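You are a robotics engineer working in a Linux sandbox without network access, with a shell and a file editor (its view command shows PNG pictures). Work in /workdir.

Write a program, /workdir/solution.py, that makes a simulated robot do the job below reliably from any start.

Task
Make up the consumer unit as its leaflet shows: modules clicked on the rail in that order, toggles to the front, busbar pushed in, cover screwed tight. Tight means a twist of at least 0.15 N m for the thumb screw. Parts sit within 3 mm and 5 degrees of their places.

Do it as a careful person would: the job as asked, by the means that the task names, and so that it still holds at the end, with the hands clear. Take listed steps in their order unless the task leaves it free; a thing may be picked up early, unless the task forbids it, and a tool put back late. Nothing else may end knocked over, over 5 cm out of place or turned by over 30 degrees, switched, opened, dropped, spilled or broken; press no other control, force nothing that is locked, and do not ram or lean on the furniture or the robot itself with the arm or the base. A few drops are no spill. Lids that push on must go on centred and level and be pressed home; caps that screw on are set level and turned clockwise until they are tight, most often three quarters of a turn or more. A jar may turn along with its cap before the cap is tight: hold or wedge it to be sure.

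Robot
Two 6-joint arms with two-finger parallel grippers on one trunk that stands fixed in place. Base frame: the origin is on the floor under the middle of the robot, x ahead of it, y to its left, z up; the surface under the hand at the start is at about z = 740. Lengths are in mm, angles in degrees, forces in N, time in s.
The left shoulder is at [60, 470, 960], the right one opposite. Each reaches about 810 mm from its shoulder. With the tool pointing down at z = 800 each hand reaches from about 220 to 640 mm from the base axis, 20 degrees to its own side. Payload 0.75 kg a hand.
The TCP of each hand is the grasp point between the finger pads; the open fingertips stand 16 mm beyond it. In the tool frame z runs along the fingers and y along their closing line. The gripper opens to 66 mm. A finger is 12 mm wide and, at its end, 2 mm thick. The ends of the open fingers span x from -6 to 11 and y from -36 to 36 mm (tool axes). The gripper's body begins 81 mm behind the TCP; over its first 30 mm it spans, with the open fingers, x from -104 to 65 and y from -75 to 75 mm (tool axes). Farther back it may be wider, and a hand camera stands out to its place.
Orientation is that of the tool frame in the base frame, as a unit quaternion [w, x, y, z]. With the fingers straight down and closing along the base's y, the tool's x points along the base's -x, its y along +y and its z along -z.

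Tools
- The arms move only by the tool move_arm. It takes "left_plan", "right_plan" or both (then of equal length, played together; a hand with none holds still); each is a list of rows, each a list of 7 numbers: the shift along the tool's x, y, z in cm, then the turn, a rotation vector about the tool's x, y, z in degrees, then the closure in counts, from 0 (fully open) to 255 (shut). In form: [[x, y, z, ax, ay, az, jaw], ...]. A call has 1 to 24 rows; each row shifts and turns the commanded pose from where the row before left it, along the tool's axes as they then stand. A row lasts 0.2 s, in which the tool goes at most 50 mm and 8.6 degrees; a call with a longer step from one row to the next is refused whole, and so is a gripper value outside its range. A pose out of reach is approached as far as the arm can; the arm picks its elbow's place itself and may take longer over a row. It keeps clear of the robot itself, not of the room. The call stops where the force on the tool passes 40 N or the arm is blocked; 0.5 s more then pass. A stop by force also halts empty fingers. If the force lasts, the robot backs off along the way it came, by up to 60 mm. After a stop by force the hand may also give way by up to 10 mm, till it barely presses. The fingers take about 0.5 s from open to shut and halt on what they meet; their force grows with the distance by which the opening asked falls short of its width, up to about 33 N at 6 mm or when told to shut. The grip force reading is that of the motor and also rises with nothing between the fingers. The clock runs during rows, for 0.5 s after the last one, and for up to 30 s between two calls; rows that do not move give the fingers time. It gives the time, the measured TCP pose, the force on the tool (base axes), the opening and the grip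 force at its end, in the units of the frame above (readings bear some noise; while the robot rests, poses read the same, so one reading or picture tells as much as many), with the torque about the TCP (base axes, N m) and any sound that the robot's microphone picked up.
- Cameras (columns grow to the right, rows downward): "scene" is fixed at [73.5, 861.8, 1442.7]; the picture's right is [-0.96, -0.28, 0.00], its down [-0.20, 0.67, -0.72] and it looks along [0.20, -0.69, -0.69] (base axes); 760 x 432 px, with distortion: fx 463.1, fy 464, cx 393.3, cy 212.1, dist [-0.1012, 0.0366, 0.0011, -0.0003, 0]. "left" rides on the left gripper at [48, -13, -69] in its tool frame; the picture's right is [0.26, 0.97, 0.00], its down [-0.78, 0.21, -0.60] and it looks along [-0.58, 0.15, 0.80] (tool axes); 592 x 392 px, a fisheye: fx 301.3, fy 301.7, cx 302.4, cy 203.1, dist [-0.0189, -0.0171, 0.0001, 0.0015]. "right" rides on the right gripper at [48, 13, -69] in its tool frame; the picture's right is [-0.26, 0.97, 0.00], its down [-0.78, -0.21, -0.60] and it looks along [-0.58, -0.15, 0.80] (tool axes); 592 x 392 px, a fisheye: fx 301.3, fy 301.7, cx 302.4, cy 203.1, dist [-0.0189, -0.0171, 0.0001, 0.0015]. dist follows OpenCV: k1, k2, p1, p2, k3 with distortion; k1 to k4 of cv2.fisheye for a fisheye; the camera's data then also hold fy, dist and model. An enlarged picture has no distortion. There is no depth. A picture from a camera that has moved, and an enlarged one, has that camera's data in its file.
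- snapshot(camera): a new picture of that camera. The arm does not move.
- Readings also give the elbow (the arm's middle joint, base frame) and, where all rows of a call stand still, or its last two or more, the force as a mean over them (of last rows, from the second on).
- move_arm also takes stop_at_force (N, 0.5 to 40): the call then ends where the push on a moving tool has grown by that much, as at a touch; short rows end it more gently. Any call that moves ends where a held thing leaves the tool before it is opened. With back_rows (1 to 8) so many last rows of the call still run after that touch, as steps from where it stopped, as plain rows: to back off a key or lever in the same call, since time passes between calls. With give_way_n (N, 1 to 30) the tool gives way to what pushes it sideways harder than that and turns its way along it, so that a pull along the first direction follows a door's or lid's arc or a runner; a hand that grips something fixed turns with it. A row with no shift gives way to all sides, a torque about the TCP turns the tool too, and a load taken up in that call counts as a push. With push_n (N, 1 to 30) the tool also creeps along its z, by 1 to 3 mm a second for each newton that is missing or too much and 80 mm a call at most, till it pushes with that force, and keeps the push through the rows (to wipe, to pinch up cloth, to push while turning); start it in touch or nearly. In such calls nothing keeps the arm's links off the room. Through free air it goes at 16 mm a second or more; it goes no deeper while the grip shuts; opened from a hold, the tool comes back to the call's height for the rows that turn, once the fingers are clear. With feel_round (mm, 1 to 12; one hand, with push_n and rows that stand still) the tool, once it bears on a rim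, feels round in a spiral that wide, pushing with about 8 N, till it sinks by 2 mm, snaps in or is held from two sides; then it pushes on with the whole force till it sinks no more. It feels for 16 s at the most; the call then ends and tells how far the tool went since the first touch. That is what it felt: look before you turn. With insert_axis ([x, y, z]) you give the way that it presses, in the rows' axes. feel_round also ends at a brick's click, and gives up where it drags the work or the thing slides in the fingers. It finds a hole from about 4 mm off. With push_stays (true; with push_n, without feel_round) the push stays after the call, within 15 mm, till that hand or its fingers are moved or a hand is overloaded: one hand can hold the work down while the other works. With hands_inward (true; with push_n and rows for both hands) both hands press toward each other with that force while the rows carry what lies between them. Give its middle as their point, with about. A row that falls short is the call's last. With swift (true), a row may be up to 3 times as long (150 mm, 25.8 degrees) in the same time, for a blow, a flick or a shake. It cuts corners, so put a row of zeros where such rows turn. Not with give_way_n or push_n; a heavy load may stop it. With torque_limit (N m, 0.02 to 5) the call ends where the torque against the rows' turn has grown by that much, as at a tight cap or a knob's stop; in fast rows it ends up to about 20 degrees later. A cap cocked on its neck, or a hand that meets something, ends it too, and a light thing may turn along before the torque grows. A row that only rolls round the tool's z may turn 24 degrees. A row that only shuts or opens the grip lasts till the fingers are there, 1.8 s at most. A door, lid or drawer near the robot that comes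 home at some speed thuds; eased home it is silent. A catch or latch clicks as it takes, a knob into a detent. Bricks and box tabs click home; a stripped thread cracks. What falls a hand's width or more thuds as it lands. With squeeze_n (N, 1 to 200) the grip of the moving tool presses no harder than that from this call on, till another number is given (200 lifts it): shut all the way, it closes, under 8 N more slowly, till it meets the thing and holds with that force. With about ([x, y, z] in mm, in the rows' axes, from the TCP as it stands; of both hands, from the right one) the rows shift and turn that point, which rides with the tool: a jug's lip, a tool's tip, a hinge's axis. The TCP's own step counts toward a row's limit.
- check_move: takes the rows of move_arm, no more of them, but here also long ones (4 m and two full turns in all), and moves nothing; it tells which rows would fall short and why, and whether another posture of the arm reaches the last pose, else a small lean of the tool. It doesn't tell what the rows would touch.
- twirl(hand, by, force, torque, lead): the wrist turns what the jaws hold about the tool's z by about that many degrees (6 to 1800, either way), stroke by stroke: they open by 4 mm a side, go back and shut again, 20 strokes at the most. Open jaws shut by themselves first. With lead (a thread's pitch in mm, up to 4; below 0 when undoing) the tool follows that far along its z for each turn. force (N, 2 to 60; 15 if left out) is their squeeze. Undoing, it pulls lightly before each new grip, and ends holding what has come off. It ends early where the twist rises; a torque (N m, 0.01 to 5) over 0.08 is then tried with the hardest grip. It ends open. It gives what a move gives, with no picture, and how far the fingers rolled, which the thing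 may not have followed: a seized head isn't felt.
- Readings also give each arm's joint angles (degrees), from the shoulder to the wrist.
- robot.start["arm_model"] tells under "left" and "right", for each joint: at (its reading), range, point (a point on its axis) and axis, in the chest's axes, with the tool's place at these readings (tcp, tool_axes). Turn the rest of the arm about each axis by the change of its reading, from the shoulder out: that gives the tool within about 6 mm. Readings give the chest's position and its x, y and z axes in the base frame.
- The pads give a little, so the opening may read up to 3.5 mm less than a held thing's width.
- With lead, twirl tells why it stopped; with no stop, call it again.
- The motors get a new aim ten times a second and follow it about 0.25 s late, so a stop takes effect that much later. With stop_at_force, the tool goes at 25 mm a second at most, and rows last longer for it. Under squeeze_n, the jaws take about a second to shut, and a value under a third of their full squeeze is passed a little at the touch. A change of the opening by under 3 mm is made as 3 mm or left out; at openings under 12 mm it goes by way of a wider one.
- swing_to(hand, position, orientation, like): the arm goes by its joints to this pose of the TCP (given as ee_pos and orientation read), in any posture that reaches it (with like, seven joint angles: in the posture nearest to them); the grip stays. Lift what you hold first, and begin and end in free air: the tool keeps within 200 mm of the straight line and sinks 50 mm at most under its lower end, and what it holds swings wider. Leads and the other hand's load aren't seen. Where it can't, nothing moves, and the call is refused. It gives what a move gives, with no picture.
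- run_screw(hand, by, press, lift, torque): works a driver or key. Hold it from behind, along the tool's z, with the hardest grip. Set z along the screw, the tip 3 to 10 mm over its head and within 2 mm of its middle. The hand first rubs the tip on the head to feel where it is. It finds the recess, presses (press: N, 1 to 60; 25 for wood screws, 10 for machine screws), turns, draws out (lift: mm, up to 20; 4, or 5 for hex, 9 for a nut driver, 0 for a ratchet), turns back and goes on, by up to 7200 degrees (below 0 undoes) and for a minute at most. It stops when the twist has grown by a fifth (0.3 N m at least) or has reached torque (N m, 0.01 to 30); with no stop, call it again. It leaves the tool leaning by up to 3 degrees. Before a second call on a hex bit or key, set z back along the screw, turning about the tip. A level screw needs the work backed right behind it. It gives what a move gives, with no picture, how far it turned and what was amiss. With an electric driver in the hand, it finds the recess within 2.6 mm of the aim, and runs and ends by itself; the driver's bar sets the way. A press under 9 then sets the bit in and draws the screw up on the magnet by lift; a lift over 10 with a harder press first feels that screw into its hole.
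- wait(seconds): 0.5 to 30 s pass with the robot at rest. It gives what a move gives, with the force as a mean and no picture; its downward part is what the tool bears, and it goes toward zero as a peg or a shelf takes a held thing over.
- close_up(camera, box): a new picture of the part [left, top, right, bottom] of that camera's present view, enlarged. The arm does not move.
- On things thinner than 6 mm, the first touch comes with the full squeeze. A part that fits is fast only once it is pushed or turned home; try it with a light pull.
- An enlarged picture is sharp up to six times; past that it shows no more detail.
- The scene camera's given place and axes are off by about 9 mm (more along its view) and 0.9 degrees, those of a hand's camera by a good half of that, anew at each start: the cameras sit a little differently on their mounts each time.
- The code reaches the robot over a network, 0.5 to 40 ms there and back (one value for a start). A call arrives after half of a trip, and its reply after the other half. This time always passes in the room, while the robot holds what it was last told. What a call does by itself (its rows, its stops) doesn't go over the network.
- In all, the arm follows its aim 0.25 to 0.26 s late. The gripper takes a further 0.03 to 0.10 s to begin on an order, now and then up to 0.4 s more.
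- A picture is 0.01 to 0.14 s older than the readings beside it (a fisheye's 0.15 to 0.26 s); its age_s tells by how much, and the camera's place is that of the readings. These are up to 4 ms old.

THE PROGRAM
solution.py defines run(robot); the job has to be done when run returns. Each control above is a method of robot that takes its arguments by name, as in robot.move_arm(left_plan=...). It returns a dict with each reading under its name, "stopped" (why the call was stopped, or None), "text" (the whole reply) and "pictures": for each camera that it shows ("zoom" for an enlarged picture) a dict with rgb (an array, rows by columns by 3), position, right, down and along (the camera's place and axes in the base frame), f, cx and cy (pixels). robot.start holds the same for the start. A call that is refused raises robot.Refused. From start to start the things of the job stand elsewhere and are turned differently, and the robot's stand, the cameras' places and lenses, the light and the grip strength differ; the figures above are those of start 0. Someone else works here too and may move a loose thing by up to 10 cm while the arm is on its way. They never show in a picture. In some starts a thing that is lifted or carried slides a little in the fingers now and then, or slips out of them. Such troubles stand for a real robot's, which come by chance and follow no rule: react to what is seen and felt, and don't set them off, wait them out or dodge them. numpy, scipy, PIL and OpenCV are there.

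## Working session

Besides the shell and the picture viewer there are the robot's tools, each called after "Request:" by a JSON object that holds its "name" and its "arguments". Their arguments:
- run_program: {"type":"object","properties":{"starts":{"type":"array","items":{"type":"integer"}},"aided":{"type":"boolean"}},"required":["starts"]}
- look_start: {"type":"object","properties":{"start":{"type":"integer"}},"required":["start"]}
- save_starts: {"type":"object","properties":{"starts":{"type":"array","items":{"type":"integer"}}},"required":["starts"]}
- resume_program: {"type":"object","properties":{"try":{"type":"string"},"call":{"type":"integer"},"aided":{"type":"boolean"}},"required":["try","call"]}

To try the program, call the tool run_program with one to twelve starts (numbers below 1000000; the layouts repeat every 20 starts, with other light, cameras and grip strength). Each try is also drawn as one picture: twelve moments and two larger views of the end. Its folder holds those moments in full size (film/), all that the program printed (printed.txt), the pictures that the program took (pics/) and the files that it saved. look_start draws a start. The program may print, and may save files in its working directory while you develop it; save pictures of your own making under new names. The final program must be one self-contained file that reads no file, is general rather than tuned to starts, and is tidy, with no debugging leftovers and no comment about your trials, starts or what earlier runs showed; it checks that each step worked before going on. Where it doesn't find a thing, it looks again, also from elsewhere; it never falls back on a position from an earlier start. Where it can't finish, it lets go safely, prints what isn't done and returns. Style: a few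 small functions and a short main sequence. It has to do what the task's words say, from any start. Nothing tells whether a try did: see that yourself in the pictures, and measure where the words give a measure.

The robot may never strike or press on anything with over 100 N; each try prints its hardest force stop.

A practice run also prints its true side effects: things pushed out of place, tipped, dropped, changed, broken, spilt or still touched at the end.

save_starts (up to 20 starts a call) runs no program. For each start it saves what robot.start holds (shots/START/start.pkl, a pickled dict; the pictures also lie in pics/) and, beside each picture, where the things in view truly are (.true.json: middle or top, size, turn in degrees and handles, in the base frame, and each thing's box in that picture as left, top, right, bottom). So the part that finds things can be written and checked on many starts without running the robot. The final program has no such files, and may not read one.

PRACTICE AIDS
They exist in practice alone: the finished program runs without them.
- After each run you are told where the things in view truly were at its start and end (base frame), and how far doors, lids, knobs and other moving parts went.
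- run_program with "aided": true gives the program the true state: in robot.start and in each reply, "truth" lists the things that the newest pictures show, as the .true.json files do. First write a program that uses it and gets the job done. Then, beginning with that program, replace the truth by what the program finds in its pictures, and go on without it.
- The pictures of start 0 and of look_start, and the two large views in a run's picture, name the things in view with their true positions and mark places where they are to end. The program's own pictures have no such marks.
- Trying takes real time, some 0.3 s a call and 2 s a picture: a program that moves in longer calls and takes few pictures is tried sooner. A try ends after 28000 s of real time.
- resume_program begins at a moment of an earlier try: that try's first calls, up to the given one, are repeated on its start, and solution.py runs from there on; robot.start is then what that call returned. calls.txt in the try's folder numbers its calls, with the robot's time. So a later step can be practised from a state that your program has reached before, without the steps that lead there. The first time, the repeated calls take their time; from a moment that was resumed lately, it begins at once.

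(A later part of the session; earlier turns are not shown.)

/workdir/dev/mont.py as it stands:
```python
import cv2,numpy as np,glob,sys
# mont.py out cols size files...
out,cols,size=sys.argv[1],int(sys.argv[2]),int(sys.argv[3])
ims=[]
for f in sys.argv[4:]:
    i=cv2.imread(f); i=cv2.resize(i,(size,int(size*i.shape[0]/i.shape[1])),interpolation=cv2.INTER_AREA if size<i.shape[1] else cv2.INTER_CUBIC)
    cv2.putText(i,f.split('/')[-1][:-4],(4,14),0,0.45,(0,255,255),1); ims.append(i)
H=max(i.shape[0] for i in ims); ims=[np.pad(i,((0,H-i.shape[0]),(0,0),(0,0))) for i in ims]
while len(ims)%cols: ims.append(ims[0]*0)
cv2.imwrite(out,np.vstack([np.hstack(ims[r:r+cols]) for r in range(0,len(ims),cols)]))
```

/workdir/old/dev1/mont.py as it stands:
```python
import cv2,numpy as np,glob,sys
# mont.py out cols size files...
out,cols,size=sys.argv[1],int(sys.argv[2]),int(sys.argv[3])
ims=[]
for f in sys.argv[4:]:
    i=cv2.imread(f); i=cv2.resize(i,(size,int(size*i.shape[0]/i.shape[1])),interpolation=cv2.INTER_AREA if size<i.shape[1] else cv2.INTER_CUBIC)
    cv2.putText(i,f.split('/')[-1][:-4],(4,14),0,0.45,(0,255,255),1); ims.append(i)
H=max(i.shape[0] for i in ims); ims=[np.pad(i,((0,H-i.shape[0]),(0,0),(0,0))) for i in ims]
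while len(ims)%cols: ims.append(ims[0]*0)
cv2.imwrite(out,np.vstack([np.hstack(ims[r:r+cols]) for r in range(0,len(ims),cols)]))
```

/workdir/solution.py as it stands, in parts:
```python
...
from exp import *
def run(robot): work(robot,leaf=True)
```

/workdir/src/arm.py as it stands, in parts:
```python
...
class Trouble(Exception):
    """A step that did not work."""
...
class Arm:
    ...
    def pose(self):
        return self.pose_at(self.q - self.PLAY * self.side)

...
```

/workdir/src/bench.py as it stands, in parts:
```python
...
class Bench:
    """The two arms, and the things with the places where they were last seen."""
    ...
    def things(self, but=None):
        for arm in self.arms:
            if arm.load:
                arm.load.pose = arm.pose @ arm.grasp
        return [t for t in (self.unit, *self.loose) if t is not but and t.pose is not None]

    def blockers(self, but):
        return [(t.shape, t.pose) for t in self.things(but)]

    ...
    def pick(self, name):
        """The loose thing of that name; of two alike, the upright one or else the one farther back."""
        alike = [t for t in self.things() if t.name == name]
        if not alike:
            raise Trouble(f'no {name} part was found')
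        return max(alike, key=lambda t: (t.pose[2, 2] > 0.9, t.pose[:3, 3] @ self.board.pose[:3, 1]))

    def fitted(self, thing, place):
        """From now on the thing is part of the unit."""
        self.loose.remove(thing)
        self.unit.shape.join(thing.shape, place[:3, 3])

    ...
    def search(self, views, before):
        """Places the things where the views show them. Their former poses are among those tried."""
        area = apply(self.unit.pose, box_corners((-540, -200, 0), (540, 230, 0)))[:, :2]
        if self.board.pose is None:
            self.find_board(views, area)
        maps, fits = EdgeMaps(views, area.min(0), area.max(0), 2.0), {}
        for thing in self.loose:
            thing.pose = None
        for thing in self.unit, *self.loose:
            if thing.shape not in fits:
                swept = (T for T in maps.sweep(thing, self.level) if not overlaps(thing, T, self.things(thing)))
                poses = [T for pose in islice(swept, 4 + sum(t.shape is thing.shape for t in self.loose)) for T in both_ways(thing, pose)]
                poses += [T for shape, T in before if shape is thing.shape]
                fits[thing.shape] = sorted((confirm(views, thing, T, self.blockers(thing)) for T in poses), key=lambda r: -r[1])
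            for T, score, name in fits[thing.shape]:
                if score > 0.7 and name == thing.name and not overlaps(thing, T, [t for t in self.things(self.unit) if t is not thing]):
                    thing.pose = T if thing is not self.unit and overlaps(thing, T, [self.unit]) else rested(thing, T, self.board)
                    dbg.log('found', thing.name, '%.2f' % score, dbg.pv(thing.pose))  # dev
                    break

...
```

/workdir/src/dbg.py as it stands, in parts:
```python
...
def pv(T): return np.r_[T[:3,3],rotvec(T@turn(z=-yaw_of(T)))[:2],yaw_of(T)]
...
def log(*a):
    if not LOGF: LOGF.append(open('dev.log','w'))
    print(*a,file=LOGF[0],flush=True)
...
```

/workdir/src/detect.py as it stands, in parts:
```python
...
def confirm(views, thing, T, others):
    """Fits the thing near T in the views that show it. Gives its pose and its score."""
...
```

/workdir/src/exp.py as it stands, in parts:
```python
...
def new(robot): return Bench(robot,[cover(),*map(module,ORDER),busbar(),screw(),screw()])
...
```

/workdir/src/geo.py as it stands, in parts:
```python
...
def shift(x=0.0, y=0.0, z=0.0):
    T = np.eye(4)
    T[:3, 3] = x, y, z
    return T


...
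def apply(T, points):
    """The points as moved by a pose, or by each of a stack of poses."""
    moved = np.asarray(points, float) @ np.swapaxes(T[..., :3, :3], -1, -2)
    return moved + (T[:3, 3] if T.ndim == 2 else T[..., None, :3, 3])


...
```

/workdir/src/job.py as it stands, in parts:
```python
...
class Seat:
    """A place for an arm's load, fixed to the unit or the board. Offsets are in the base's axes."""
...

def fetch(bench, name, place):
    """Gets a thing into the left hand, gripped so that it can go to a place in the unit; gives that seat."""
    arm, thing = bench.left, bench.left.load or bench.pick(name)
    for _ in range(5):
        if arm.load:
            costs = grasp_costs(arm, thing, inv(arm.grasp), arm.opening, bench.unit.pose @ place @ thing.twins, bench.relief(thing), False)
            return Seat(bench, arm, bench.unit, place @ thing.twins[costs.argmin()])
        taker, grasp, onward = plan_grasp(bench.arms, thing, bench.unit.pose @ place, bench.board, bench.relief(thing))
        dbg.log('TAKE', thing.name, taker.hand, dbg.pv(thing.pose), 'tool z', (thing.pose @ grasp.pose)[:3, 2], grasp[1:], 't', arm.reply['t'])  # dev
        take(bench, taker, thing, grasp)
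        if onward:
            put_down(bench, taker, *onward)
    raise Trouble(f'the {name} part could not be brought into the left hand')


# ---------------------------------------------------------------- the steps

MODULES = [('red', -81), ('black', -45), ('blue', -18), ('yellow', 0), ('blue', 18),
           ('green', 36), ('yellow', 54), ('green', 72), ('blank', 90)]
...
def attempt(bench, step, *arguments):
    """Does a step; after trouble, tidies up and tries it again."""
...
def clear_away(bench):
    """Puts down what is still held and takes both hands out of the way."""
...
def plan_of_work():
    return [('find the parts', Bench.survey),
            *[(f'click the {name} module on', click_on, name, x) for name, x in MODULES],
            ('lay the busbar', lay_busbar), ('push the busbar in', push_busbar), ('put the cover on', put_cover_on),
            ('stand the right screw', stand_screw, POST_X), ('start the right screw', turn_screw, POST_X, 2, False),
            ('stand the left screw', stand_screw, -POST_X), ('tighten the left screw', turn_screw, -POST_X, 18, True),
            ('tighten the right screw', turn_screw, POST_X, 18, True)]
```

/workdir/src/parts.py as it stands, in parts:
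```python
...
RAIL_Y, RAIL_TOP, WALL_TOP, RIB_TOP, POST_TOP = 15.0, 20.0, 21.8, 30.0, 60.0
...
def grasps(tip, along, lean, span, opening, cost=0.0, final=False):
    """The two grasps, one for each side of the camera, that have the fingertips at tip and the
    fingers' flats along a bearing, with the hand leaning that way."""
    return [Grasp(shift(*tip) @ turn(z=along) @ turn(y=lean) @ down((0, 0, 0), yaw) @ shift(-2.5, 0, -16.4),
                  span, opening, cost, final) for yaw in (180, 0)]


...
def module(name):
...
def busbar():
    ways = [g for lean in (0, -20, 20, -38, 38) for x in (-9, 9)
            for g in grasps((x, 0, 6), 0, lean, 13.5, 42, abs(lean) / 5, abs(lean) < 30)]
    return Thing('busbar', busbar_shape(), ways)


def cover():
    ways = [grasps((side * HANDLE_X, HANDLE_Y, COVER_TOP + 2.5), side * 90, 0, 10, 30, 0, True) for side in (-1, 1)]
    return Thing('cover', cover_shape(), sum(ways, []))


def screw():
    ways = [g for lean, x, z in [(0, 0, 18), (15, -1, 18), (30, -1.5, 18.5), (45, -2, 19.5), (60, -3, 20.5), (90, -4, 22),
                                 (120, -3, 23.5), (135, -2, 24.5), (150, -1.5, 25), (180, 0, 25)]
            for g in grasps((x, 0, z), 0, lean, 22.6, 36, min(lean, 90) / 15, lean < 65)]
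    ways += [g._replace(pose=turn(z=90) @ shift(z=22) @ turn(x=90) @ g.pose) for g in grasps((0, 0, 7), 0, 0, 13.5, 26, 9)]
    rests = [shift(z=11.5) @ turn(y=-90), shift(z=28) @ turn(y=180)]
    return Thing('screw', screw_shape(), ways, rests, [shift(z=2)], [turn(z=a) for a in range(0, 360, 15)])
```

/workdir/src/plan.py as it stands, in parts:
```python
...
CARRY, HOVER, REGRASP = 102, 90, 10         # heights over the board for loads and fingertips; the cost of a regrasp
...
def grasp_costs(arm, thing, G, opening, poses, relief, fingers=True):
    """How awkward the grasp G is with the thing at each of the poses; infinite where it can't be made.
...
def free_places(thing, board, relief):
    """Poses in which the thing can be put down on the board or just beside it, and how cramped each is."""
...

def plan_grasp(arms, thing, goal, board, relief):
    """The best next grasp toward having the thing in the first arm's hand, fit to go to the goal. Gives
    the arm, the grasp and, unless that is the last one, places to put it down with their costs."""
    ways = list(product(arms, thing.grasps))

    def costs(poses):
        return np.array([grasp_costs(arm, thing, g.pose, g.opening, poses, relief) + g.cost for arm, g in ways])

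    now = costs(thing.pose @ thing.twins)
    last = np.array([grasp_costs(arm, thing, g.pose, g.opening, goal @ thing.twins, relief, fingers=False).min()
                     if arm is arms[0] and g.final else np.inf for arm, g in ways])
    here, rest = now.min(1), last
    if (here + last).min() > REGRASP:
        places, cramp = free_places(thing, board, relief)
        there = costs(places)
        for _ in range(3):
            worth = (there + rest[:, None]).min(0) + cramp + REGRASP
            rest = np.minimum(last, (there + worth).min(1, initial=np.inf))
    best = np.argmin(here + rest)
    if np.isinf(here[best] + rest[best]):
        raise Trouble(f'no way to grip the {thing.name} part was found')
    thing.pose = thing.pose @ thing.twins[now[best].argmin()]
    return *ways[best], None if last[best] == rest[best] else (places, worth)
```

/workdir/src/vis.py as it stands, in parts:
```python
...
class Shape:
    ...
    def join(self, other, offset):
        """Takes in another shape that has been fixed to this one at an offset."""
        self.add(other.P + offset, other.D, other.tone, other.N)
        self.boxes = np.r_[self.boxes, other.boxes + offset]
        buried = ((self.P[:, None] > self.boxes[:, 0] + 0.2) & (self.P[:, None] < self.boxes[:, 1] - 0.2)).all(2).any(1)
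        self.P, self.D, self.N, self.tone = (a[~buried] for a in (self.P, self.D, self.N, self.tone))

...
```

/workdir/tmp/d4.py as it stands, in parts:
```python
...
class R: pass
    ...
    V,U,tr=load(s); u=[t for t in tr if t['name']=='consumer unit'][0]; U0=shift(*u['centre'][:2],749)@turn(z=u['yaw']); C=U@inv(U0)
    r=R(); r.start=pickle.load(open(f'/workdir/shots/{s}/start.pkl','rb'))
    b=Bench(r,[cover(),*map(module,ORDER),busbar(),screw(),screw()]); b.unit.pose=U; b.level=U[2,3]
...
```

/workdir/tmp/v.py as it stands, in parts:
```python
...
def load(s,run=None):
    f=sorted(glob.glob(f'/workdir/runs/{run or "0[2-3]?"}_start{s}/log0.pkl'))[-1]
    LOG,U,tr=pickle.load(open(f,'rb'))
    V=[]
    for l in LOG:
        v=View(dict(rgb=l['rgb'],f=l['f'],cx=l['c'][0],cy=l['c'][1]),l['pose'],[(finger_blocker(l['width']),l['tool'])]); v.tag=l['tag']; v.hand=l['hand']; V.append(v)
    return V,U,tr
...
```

```bash
cd /workdir/src; python3 - <<'E'
import re
p=open('plan.py').read()
a=p.index('def plan_grasp')
p=p[:a]+'''def plan_grasp(arms, thing, goal, board, relief):
    """The best next grasp toward having the thing in the first arm's hand, fit to go to the goal; with no
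    goal, toward having it elsewhere. Gives the arm, the grasp and, unless that is the last one, places to
    put it down with their costs. Gives None where there is no way."""
    ways = list(product(arms, thing.grasps))

    def costs(poses):
        return np.array([grasp_costs(arm, thing, g.pose, g.opening, poses, relief) + g.cost for arm, g in ways])

    def last_cost(arm, g):
        if arm is not arms[0] or not g.final:
            return np.inf
        return 0 if goal is None else grasp_costs(arm, thing, g.pose, g.opening, goal @ thing.twins, relief, False).min()

    now, last = costs(thing.pose @ thing.twins), np.array([last_cost(*way) for way in ways])
    here, onward = now.min(1), np.full(len(ways), np.inf)
    direct = onward if goal is None else last
    if REGRASP < (here + direct).min() and here.min() < np.inf:
        places, cramp = free_places(thing, board, relief)
        there = costs(places)
        for _ in range(3):
            worth = (there + np.minimum(last, onward)[:, None]).min(0) + cramp + REGRASP
            onward = (there + worth).min(1, initial=np.inf)
    total = here + np.minimum(direct, onward)
    best = total.argmin()
    if np.isinf(total[best]):
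        return None
    thing.pose = thing.pose @ thing.twins[now[best].argmin()]
    return *ways[best], None if direct[best] <= onward[best] else (places, worth)
'''
open('plan.py','w').write(p)
j=open('job.py').read()
a=j.index('def fetch'); b=j.index('# ---------------------------------------------------------------- the steps')
j=j[:a]+'''def make_room(bench, thing):
    """Moves the nearest loose neighbour that can be gripped away from a thing."""
    middle = apply(thing.pose, thing.middle)
    others = {other: norm(apply(other.pose, other.shape.P) - middle, axis=1).min() for other in bench.things(thing)[1:]}
    for other in sorted((other for other in others if others[other] < 170), key=others.get):
        plan = plan_grasp(bench.arms, other, None, bench.board, bench.relief(other))
        if plan:
            arm, grasp, (places, costs) = plan
            dbg.log('ROOM', other.name, arm.hand, dbg.pv(other.pose), 'tool z', (other.pose @ grasp.pose)[:3, 2], grasp[1:])  # dev
            take(bench, arm, other, grasp)
            return put_down(bench, arm, places, costs + (230 - norm(places[:, :3, 3] - middle, axis=1)).clip(0) / 5)
    raise Trouble(f'no way to grip the {thing.name} part was found')


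def fetch(bench, name, place):
    """Gets a thing into the left hand, gripped so that it can go to a place in the unit; gives that seat."""
    left, thing = bench.left, bench.left.load or bench.pick(name)
    for _ in range(8):
        goal, relief = bench.unit.pose @ place, bench.relief(thing)
        if left.load:
            costs = grasp_costs(left, thing, inv(left.grasp), left.opening, goal @ thing.twins, relief, False)
            return Seat(bench, left, bench.unit, place @ thing.twins[costs.argmin()])
        plan = plan_grasp(bench.arms, thing, goal, bench.board, relief)
        if not plan:
            make_room(bench, thing)
            continue
        arm, grasp, onward = plan
        dbg.log('TAKE', thing.name, arm.hand, dbg.pv(thing.pose), 'tool z', (thing.pose @ grasp.pose)[:3, 2], grasp[1:], 't', arm.reply['t'])  # dev
        take(bench, arm, thing, grasp)
        if onward:
            put_down(bench, arm, *onward)
    raise Trouble(f'the {name} part could not be brought into the left hand')


'''+j[b:]
j+='''

def run(robot):
    bench = Bench(robot, [cover(), *(module(name) for name, _ in MODULES), busbar(), screw(), screw()])
    work = plan_of_work()
    try:
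        while work:
            attempt(bench, *work[0][1:])
            work.pop(0)
    except Trouble:
        print('Not done:', '; '.join(what for what, *_ in work) + '.')
    clear_away(bench)
'''
open('job.py','w').write(j)
q=open('parts.py').read()
q=q.replace('''    ways = [g for lean in (0, -20, 20, -38, 38) for x in (-9, 9)
            for g in grasps((x, 0, 6), 0, lean, 13.5, 42, abs(lean) / 5, abs(lean) < 30)]''','''    ways = [g for lean, x, opening in product((0, -20, 20, -38, 38), (-9, 9), (42, 25))
            for g in grasps((x, 0, 6), 0, lean, 13.5, opening, abs(lean) / 5 + 3 * (opening < 40), abs(lean) < 30)]''')
open('parts.py','w').write(q)
b=open('bench.py').read()
b=b.replace('''                fits[thing.shape] = sorted((confirm(views, thing, T, self.blockers(thing)) for T in poses), key=lambda r: -r[1])''','''                fits[thing.shape] = sorted((confirm(views, thing, T, self.blockers(thing)) for T in poses),
                                           key=lambda r: -r[1] - 0.02 * r[0][:3, 0] @ self.board.pose[:3, 0])''')
open('bench.py','w').write(b)
E
cd ../tmp; cat > p2.py <<'E'
from d4 import *
import job
def take(b,a,th,g): a.load=th; a.grasp=inv(g.pose); a.opening=g.opening; b.hold=th.pose; OUT.append('%s:%s%s c%.0f'%(th.name,a.hand[0],(th.pose@g.pose)[:3,2].round(1),g.cost))
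def put_down(b,a,places,costs):
    th=a.load; a.load=None; c=costs+grasp_costs(a,th,inv(a.grasp),a.opening,places,b.relief(th)); th.pose=places[c.argmin()]; OUT.append('->%s up%d c%.0f'%((inv(b.board.pose)@th.pose)[:3,3].round(),round(th.pose[2,2]),c.min()))
job.take=take; job.put_down=put_down
for s in map(int,sys.argv[1:]):
    V,U,tr=load(s); r=R(); r.start=pickle.load(open(f'/workdir/shots/{s}/start.pkl','rb'))
    b=new(r); b.unit.pose=U; b.level=U[2,3]; b.search([v for v in V if v.tag[0]=='s'],b.blockers(None))
    print('start',s,[t.name for t in b.loose if t.pose is None])
    for name,place in [*[(n,shift(x,15,14)) for n,x in MODULES],('busbar',shift(18,-52,30)),('cover',shift(z=WALL_TOP)),('screw',shift(85,-72,57)),('screw',shift(-85,-72,57))]:
        t=time.time(); OUT=[]
        try:
            fetch(b,name,place); th=b.left.load; b.left.load=None
            if name=='screw': b.loose.remove(th)
            else: b.fitted(th,place)
        except Trouble as e: OUT.append(str(e))
        if len(OUT)>3 or not OUT[0].endswith((' c0',' c1')): print('  ',*OUT,'%.1fs'%(time.time()-t))
E
(python3 p2.py 1 9 > o1.txt 2>&1 & python3 p2.py 6 7 > o2.txt 2>&1; wait); cat o1.txt o2.txt
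```

```text
start 1 ['yellow', 'green']
   blue:r[-0. -0. -1.] c0 ->[ 200. -133.    0.] up1 c14 black:r[ 0.3 -0.3 -0.9] c2 ->[444. 117.   9.] up0 c28 black:r[ 0.   0.7 -0.7] c2 ->[ 340. -133.    0.] up1 c11 black:l[ 0. -0. -1.] c0 4.3s
   no yellow part was found 0.0s
   no green part was found 0.0s
start 9 ['red', 'blue', 'green', 'green', 'blank']
   no red part was found 0.0s
   no blue part was found 0.0s
   no green part was found 0.0s
   no green part was found 0.0s
   no blank part was found 0.0s
   busbar:l[ 0.  0. -1.] c3 0.2s
start 6 ['yellow']
   blue:r[ 0. -0. -1.] c0 ->[ 200. -123.    0.] up1 c10 red:r[ 0. -0. -1.] c5 ->[ 518. -124.    9.] up0 c45 red:r[-0.5 -0.3 -0.8] c2 ->[180.   7.   0.] up1 c27 red:l[ 0.4  0.  -0.9] c1 ->[-160.  127.    0.] up1 c10 red:l[-0.  0. -1.] c0 5.5s
   no yellow part was found 0.0s
start 7 []
   black:r[ 0.  0. -1.] c5 ->[444. 117.   9.] up0 c42 black:r[-0.   0.7 -0.7] c2 ->[180.   7.   0.] up1 c24 black:l[ 0.4  0.  -0.9] c1 ->[-200.  127.    0.] up1 c10 black:l[-0.  0. -1.] c0 4.0s
```

Request:
{"name": "run_program", "arguments": {"starts": [0,1,2,9], "aided": true}}

```text
start 0: the program ran to its end; ended at 951 s after 505 calls; force stops 0; side effects: ways bar is still touched; picture: runs/029_start0/film.png
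truly, at the start (base frame, mm): consumer unit middle [303.0, 163.0, 779.0], turned -91.0 degrees; comb busbar middle [453.0, 191.0, 756.0], turned -91.0 degrees; unit cover middle [317.0, 448.0, 778.0], turned -91.0 degrees; red main switch middle [406.0, -28.0, 785.0], turned -91.0 degrees; black trip switch middle [270.0, -77.0, 785.0], turned -91.0 degrees; blue breaker middle [404.0, -138.0, 785.0], turned -91.0 degrees; yellow breaker middle [403.0, -233.0, 785.0], turned -91.0 degrees; blue breaker middle [269.0, -187.0, 785.0], turned -91.0 degrees; green breaker middle [405.0, -88.0, 785.0], turned -91.0 degrees; yellow breaker middle [271.0, -17.0, 785.0], turned -91.0 degrees; green breaker middle [269.0, -137.0, 785.0], turned -91.0 degrees; blank module middle [404.0, -188.0, 781.0], turned -91.0 degrees; thumb screw middle [447.0, 86.0, 765.0], turned -91.0 degrees; thumb screw middle [471.0, 34.0, 760.0], turned -124.0 degrees; consumer unit kit board middle [333.0, 163.0, 751.0], turned -91.0 degrees; consumer unit leaflet middle [649.0, 110.0, 873.0], turned -89.0 degrees
truly, at the end (base frame, mm): consumer unit middle [303.0, 162.0, 779.0], turned -91.0 degrees; comb busbar middle [258.0, 142.0, 858.0], turned -90.0 degrees; unit cover middle [317.0, 448.0, 778.0], turned -91.0 degrees; red main switch middle [319.0, 243.0, 799.0], turned -91.0 degrees; black trip switch middle [319.0, 207.0, 799.0], turned -91.0 degrees; blue breaker middle [319.0, 180.0, 799.0], turned -90.0 degrees; yellow breaker middle [318.0, 162.0, 799.0], turned -90.0 degrees; blue breaker middle [318.0, 144.0, 799.0], turned -90.0 degrees; green breaker middle [318.0, 126.0, 799.0], turned -90.0 degrees; yellow breaker middle [318.0, 108.0, 799.0], turned -91.0 degrees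; green breaker middle [317.0, 90.0, 799.0], turned -90.0 degrees; blank module middle [316.0, 72.0, 795.0], turned -91.0 degrees; thumb screw middle [447.0, 86.0, 765.0], turned -91.0 degrees; thumb screw middle [472.0, 33.0, 761.0], turned -34.0 degrees; consumer unit kit board middle [333.0, 162.0, 751.0], turned -91.0 degrees; consumer unit leaflet middle [649.0, 110.0, 873.0], turned -89.0 degrees
Trouble: the blank part would not go down into its place.
Trouble: the blank part would not go down into its place.
Trouble: the busbar lies askew.
Trouble: the busbar part would not go down into its place.
Trouble: there is no room to put the busbar part down.
Trouble: the busbar part would not go down into its place.
Trouble: there is no room to put the busbar part down.
NOT DONE lay the busbar there was too much trouble
Trouble: there is no room to put the busbar part down.

start 1: the program ran to its end; ended at 1449 s after 711 calls; force stops 1, the hardest at 44 N; side effects: none; picture: runs/029_start1/film.png
truly, at the start (base frame, mm): consumer unit middle [361.0, 275.0, 779.0], turned -90.0 degrees; comb busbar middle [521.0, 336.0, 756.0], turned -90.0 degrees; unit cover middle [372.0, 560.0, 778.0], turned -90.0 degrees; red main switch middle [465.0, 85.0, 785.0], turned -90.0 degrees; black trip switch middle [311.0, -134.0, 767.0], turned -114.0 degrees; blue breaker middle [465.0, -25.0, 785.0], turned -90.0 degrees; yellow breaker middle [464.0, -120.0, 785.0], turned -90.0 degrees; blue breaker middle [329.0, -75.0, 785.0], turned -90.0 degrees; green breaker middle [465.0, 25.0, 785.0], turned -90.0 degrees; yellow breaker middle [330.0, 95.0, 785.0], turned -90.0 degrees; green breaker middle [330.0, -25.0, 785.0], turned -90.0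 degrees; blank module middle [464.0, -75.0, 781.0], turned -90.0 degrees; thumb screw middle [505.0, 199.0, 765.0], turned -90.0 degrees; thumb screw middle [505.0, 146.0, 765.0], turned -90.0 degrees; consumer unit kit board middle [391.0, 275.0, 751.0], turned -90.0 degrees; consumer unit leaflet middle [675.0, 270.0, 873.0], turned -85.0 degrees
truly, at the end (base frame, mm): consumer unit middle [361.0, 275.0, 779.0], turned -90.0 degrees; comb busbar middle [333.0, 256.0, 786.0], turned -90.0 degrees; unit cover middle [363.0, 273.0, 800.0], turned -90.0 degrees; red main switch middle [376.0, 356.0, 799.0], turned -90.0 degrees; black trip switch middle [376.0, 320.0, 799.0], turned -89.0 degrees; blue breaker middle [376.0, 293.0, 799.0], turned -90.0 degrees; yellow breaker middle [376.0, 275.0, 799.0], turned -90.0 degrees; blue breaker middle [376.0, 257.0, 799.0], turned -90.0 degrees; green breaker middle [376.0, 203.0, 799.0], turned -90.0 degrees; yellow breaker middle [376.0, 221.0, 799.0], turned -90.0 degrees; green breaker middle [376.0, 239.0, 799.0], turned -90.0 degrees; blank module middle [376.0, 185.0, 795.0], turned -90.0 degrees; thumb screw middle [506.0, 199.0, 765.0], turned -90.0 degrees; thumb screw middle [505.0, 146.0, 765.0], turned -90.0 degrees; consumer unit kit board middle [391.0, 275.0, 751.0], turned -90.0 degrees
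truly, parts that move: brown mailer right inner wall turns from 90 (shut) to 0 (open) degrees: 0 at the start, 0 to 0 on the way, 0 at the end
Trouble: the black part would not go down into its place.
Trouble: the black part would not go down into its place.
Trouble: no green part was found.
Trouble: the blank part is not where it was.
Trouble: the left arm was stopped: stopped in row 1 (left hand): the force on the tool passed its limit at 44 N (the readings are from after the stop); the commanded pose is now the measured one.
Trouble: the cover part would not go down into its place.
Trouble: the cover part would not go down into its place.
Trouble: the cover does not sit right.
Trouble: no way to grip the cover part was found.
Trouble: no way to grip the cover part was found.
NOT DONE put the cover on there was too much trouble

start 2: the program ran to its end; ended at 1805 s after 978 calls; force stops 0; side effects: none; picture: runs/029_start2/film.png
truly, at the start (base frame, mm): consumer unit middle [336.0, 180.0, 779.0], turned -89.0 degrees; comb busbar middle [486.0, 211.0, 756.0], turned -89.0 degrees; unit cover middle [343.0, 465.0, 778.0], turned -89.0 degrees; red main switch middle [443.0, -9.0, 785.0], turned -89.0 degrees; black trip switch middle [309.0, -61.0, 785.0], turned -89.0 degrees; blue breaker middle [444.0, -119.0, 785.0], turned -89.0 degrees; yellow breaker middle [445.0, -214.0, 785.0], turned -89.0 degrees; blue breaker middle [310.0, -171.0, 785.0], turned -89.0 degrees; green breaker middle [444.0, -69.0, 785.0], turned -89.0 degrees; yellow breaker middle [308.0, -1.0, 785.0], turned -89.0 degrees; green breaker middle [309.0, -121.0, 785.0], turned -89.0 degrees; blank module middle [445.0, -169.0, 781.0], turned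 -89.0 degrees; thumb screw middle [482.0, 106.0, 765.0], turned -89.0 degrees; thumb screw middle [482.0, 53.0, 765.0], turned -89.0 degrees; consumer unit kit board middle [366.0, 180.0, 751.0], turned -89.0 degrees
truly, at the end (base frame, mm): consumer unit middle [335.0, 182.0, 779.0], turned -90.0 degrees; comb busbar middle [307.0, 163.0, 786.0], turned -90.0 degrees; unit cover middle [336.0, 183.0, 800.0], turned -90.0 degrees; red main switch middle [350.0, 263.0, 799.0], turned -90.0 degrees; black trip switch middle [350.0, 227.0, 799.0], turned -90.0 degrees; blue breaker middle [350.0, 200.0, 799.0], turned -90.0 degrees; yellow breaker middle [350.0, 182.0, 799.0], turned -90.0 degrees; blue breaker middle [350.0, 164.0, 799.0], turned -90.0 degrees; green breaker middle [350.0, 146.0, 799.0], turned -90.0 degrees; yellow breaker middle [350.0, 128.0, 799.0], turned -90.0 degrees; green breaker middle [350.0, 110.0, 799.0], turned -90.0 degrees; blank module middle [351.0, 92.0, 795.0], turned -90.0 degrees; thumb screw middle [263.0, 97.0, 814.0], turned -147.0 degrees; thumb screw middle [263.0, 267.0, 814.0], turned -129.0 degrees; wax tin middle [480.0, 785.0, 749.0], turned -90.0 degrees
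truly, parts that move: brown mailer right inner wall turns from 90 (shut) to 0 (open) degrees: 0 at the start, 0 to 0 on the way, 0 at the end
Trouble: the blank part is not where it was.
Trouble: the blank part would not go down into its place.
Trouble: the blank part would not go down into its place.
Trouble: the fingers missed the busbar part.
Trouble: the cover part would not go down into its place.
Trouble: the cover part would not go down into its place.
Trouble: the cover part would not go down into its place.
Trouble: the screw part would not go down into its place.

start 9: the program ran to its end; ended at 686 s after 297 calls; force stops 0; side effects: none; picture: runs/029_start9/film.png
truly, at the start (base frame, mm): consumer unit middle [398.0, 268.0, 779.0], turned -92.0 degrees; comb busbar middle [529.0, 301.0, 756.0], turned -83.0 degrees; unit cover middle [419.0, 553.0, 778.0], turned -92.0 degrees; red main switch middle [569.0, -60.0, 766.0], turned -2.0 degrees; black trip switch middle [513.0, 73.0, 785.0], turned -92.0 degrees; blue breaker middle [491.0, -36.0, 785.0], turned -92.0 degrees; yellow breaker middle [487.0, -131.0, 785.0], turned -92.0 degrees; blue breaker middle [354.0, -80.0, 785.0], turned -92.0 degrees; green breaker middle [493.0, 14.0, 785.0], turned -92.0 degrees; yellow breaker middle [361.0, 89.0, 785.0], turned -92.0 degrees; green breaker middle [356.0, -30.0, 785.0], turned -92.0 degrees; blank module middle [489.0, -86.0, 781.0], turned -92.0 degrees; thumb screw middle [540.0, 188.0, 765.0], turned -92.0 degrees; thumb screw middle [538.0, 135.0, 765.0], turned -92.0 degrees; consumer unit kit board middle [428.0, 267.0, 751.0], turned -92.0 degrees
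truly, at the end (base frame, mm): consumer unit middle [398.0, 268.0, 779.0], turned -92.0 degrees; comb busbar middle [529.0, 301.0, 756.0], turned -83.0 degrees; unit cover middle [419.0, 553.0, 778.0], turned -92.0 degrees; red main switch middle [569.0, -60.0, 766.0], turned -2.0 degrees; black trip switch middle [513.0, 73.0, 785.0], turned -92.0 degrees; blue breaker middle [491.0, -36.0, 785.0], turned -92.0 degrees; yellow breaker middle [487.0, -131.0, 785.0], turned -92.0 degrees; blue breaker middle [354.0, -80.0, 785.0], turned -92.0 degrees; green breaker middle [493.0, 14.0, 785.0], turned -92.0 degrees; yellow breaker middle [361.0, 89.0, 785.0], turned -92.0 degrees; green breaker middle [356.0, -30.0, 785.0], turned -92.0 degrees; blank module middle [489.0, -86.0, 781.0], turned -92.0 degrees; thumb screw middle [540.0, 188.0, 765.0], turned -92.0 degrees; thumb screw middle [538.0, 135.0, 765.0], turned -92.0 degrees; consumer unit kit board middle [428.0, 267.0, 751.0], turned -92.0 degrees
truly, parts that move: brown mailer right inner wall turns from 90 (shut) to 0 (open) degrees: 0 at the start, 0 to 0 on the way, 0 at the end
Trouble: no red part was found.
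Trouble: no red part was found.
Trouble: no red part was found.
Trouble: no red part was found.
Trouble: no red part was found.
NOT DONE click the red module on there was too much trouble
```

```bash
cd /workdir/runs/029_start2; cut -c1-170 dev.log | head -75
```

```text
spot 240 0.93 [338.41 186.62 747.34   1.33  -0.14 -90.74] 1
cal left [ 38.  33.  58.  13. 101. 108.] score 0.93 [ 1.64  0.06 -2.78  0.94 -0.41  0.3 ] 2
cal left [ 23. -25. 137.  35.  50.  70.] score 0.90 [-2.91 -3.26 -0.33  0.4  -0.47 -0.59] 3
cal left [ 27.  10. 100.  18.  80.   0.] score 0.94 [ 0.2  -0.6   0.53 -0.03  0.12  0.08] 4
cal left [ 65.   1. 108. -23.  75. -28.] score 0.93 [-0.34 -0.36  0.32  0.15  0.02  0.02] 5
cal left [ 37.  41.  51.   4. 115. -43.] score 0.93 [-0.16 -0.71  0.84  0.09 -0.13 -0.07] 6
offsets [-0.   -0.2   0.29  1.41 -0.67  0.71] flange [ 0.46  0.16  0.25 -0.03 -0.22 -0.  ] worst 0.8 unit [335.51 176.54 747.52   0.     0.   -89.71]
STEP 0 find the parts
cal right [ 59.   6. 104.  33.  28. 102.] score 0.92 [ 7.12 -0.28 -8.22 -1.84 -4.05  2.66] 11
cal right [35. 38. 57. 50. 76. 97.] score 0.97 [-1.56 -0.11  0.31 -0.81  0.17 -0.19] 12
cal right [71. 43. 53. -2. 58. 97.] score 0.92 [ 4.59 -0.82  2.21 -0.26 -0.2  -0.01] 13
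cal right [55. 44. 48. 22. 75. -1.] score 0.94 [-0.03 -0.16  0.72 -0.61  0.19  0.14] 14
cal right [ 57.  18.  83.  15.  59. -30.] score 0.95 [ 0.34 -0.49 -1.42 -0.55  0.08  0.06] 15
offsets [-1.4  -0.14 -0.28  3.98  0.9   0.64] flange [ 0.64 -0.42 -1.    0.02 -0.11  0.  ] worst 1.7 unit [336.82 179.66 747.53   0.     0.   -89.68]
board [(np.float64(0.65), array([ 0.03, 29.95,  0.16])), (np.float64(0.5), array([-78.76,  29.72,   0.19])), (np.float64(0.48), array([-138.36,   29.79,    0.15])), (np.f
found unit 0.94 [335.23 176.81 747.53   0.    -0.   -89.77]
found cover 0.94 [344.54 461.71 747.53   0.     0.   -89.81]
found red 0.84 [443.39  -9.6  747.53   0.    -0.   -89.42]
found black 0.92 [309.87 -60.44 747.53  -0.    -0.   -89.71]
found blue 0.89 [ 309.49 -170.18  747.53   -0.      0.    -90.03]
found yellow 0.89 [ 445.39 -214.22  747.53   -0.     -0.    -89.56]
found blue 0.86 [ 444.97 -119.53  747.53   -0.     -0.    -89.34]
found green 0.88 [444.49 -69.34 747.53  -0.    -0.   -89.96]
found yellow 0.78 [309.48   0.21 747.53  -0.     0.   -89.74]
found green 0.88 [ 309.41 -120.13  747.53   -0.      0.    -89.93]
found blank 0.93 [ 445.41 -169.89  747.53   -0.     -0.    -89.47]
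found busbar 0.87 [479.95 208.34 747.53   0.     0.   -89.27]
found screw 0.92 [480.42 103.97 749.53   0.    -0.   -72.25]
found screw 0.91 [ 480.5    51.6   749.53    0.      0.   -156.25]
CHECKPOINT 1 call 50
STEP 1 click the red module on
TAKE red left [443.39  -9.6  747.53   0.    -0.   -89.42] tool z [ 0.   -0.37 -0.93] (44.8, 62, 1, False) t 48.0
  refind red 0.92 [-1.93 -3.26  0.04 -0.25 -0.3  -0.37] 1
  settled [ 0.5   0.74 -1.72 -0.12  0.05  0.27]
  held red 0.82 [ 0.59  0.13 -0.33 -0.02 -0.25  0.06] w 44.5 2
  grip vs plan [ 0.51  0.34 -1.96 -0.   -0.54  0.11]
 put down [-280.    107.      0.01   -0.      0.    -90.  ] 10.261099107624243
 lower [0. 0.] [ 4.34 -4.08  0.79 -0.77 -0.41  0.69] [-18.7, -1.7, 9.2]
TAKE red left [ 467.08  456.3   748.74   -0.42    0.88 -178.83] tool z [-0.02 -0.01 -1.  ] (44.8, 62, 0, True) t 126.7
  refind red 0.81 [ 0.75 -0.14 -1.49  0.21 -0.66 -0.13] 3
  settled [ 0.27 -0.94  0.84  0.    0.04  0.14]
  held red 0.71 [-1.   -0.06 -1.48  0.04 -0.09 -0.18] w 44.5 4
  grip vs plan [ 1.2   0.5  -1.69 -0.16 -0.03  0.08]
  held red 0.84 [-0.    0.2   0.26 -0.32 -0.28  0.18] w 44.5 5
  refind unit 0.91 [ 0.13 -0.04  0.03 -0.06  0.14  0.09] 6
 off [ 3.48  3.83 88.07  0.23  0.63 -0.29]
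  held red 0.78 [ 1.77 -0.24  4.55  0.17  2.03 -0.15] w 44.5 7
  refind unit 0.89 [ 0.74 -0.29  0.77  0.07 -0.16 -0.01] 8
 off [ 6.47  3.13 23.61  0.45 -1.83  0.16]
  held red 0.82 [-0.04 -0.05  0.19  0.1   0.03  0.  ] w 44.5 9
  refind unit 0.88 [ 0.15  0.07 -0.11 -0.02 -0.05  0.03] 10
 off [ 1.33  1.13  8.45  0.21 -0.43  0.22]
 lower [0.4 0. ] [-0.61 -0.89  2.26 -0.24  0.26  0.07] [1.9, 1.2, 2.6]
 press 8 [-0.67 -0.92  1.16 -0.24  0.26  0.05] [6.0, -3.9, 16.9] 
 press 12 [-0.64 -0.58  0.35 -0.08  0.27 -0.01] [0.3, -0.7, 19.9] snap
CHECKPOINT 2 call 86
STEP 2 click the black module on
TAKE black right [309.87 -60.44 747.53  -0.    -0.   -89.71] tool z [ 0. -0. -1.] (44.8, 62, 0, True) t 99.6
  refind black 0.81 [ 1.02  2.3   1.84  0.35 -0.15 -0.15] 11
  settled [ 0.93  0.74  0.74  0.44 -0.09 -0.36]
  held black 0.81 [ 0.54 -0.71 -0.43 -0.2   0.31 -0.3 ] w 44.5 12
  grip vs plan [-1.19  0.02  1.16  0.32  0.84 -0.4 ]
 put down [180.   7.   0.  -0.   0. -90.] 11.99788444604189
 lower [0. 0.] [ 0.44 -0.39  3.83 -0.18 -0.29 -0.2 ] [1.8, 5.2, 7.9]
 lower [0. 0.] [ 0.57 -0.43  2.82 -0.23 -0.36 -0.19] [-8.9, -15.4, 9.9]
TAKE black left [ 375.41   -0.1   751.06   -0.26    0.12 -179.71] tool z [-0. -0. -1.] (44.8, 62, 0, True) t 169.0
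  refind black 0.82 [-2.3  -3.78 -3.12 -0.01 -0.04  0.1 ] 13
  settled [ 0.1  -0.54 -1.52 -0.42 -0.1   0.1 ]
  held black 0.78 [ 0.21 -0.33  0.09 -0.14  0.02  0.06] w 44.5 14
  grip vs plan [-0.31  0.26 -0.69  0.67  0.1   0.16]
  held black 0.82 [ 0.2  -0.05  0.06  0.06 -0.03  0.02] w 44.5 15
  refind unit 0.91 [-1.36 -0.34 -0.78  0.03  0.15 -0.1 ] 16
 off [ 7.49  3.99 90.52  0.36 -0.75 -0.21]
  held black 0.84 [-0.   -0.13  0.01  0.1   0.01 -0.02] w 44.5 17
  refind unit 0.89 [ 0.97  0.22  1.05  0.01 -0.08  0.1 ] 18
```

```bash
cd /workdir; python3 dev/mont.py tmp/a.png 4 400 runs/029_start{0,1,2,9}/leaf.jpg; ls runs/029_start2 runs/029_start2/film
```

```text
runs/029_start2:
calls.log
calls.txt
ck_1.pkl
ck_10.pkl
ck_11.pkl
ck_12.pkl
ck_13.pkl
ck_14.pkl
ck_15.pkl
ck_16.pkl
ck_17.pkl
ck_18.pkl
ck_2.pkl
ck_3.pkl
ck_4.pkl
ck_5.pkl
ck_6.pkl
ck_7.pkl
ck_8.pkl
ck_9.pkl
dev.log
film
film.png
kin.log
leaf.jpg
log0.pkl
log10.pkl
log12.pkl
log9.pkl
ov
pics
printed.txt
solution.py

runs/029_start2/film:
00_0s.png
01_54s.png
02_111s.png
03_189s.png
04_271s.png
05_432s.png
06_602s.png
07_880s.png
08_1032s.png
09_1285s.png
10_1502s.png
11_1805s.png
```

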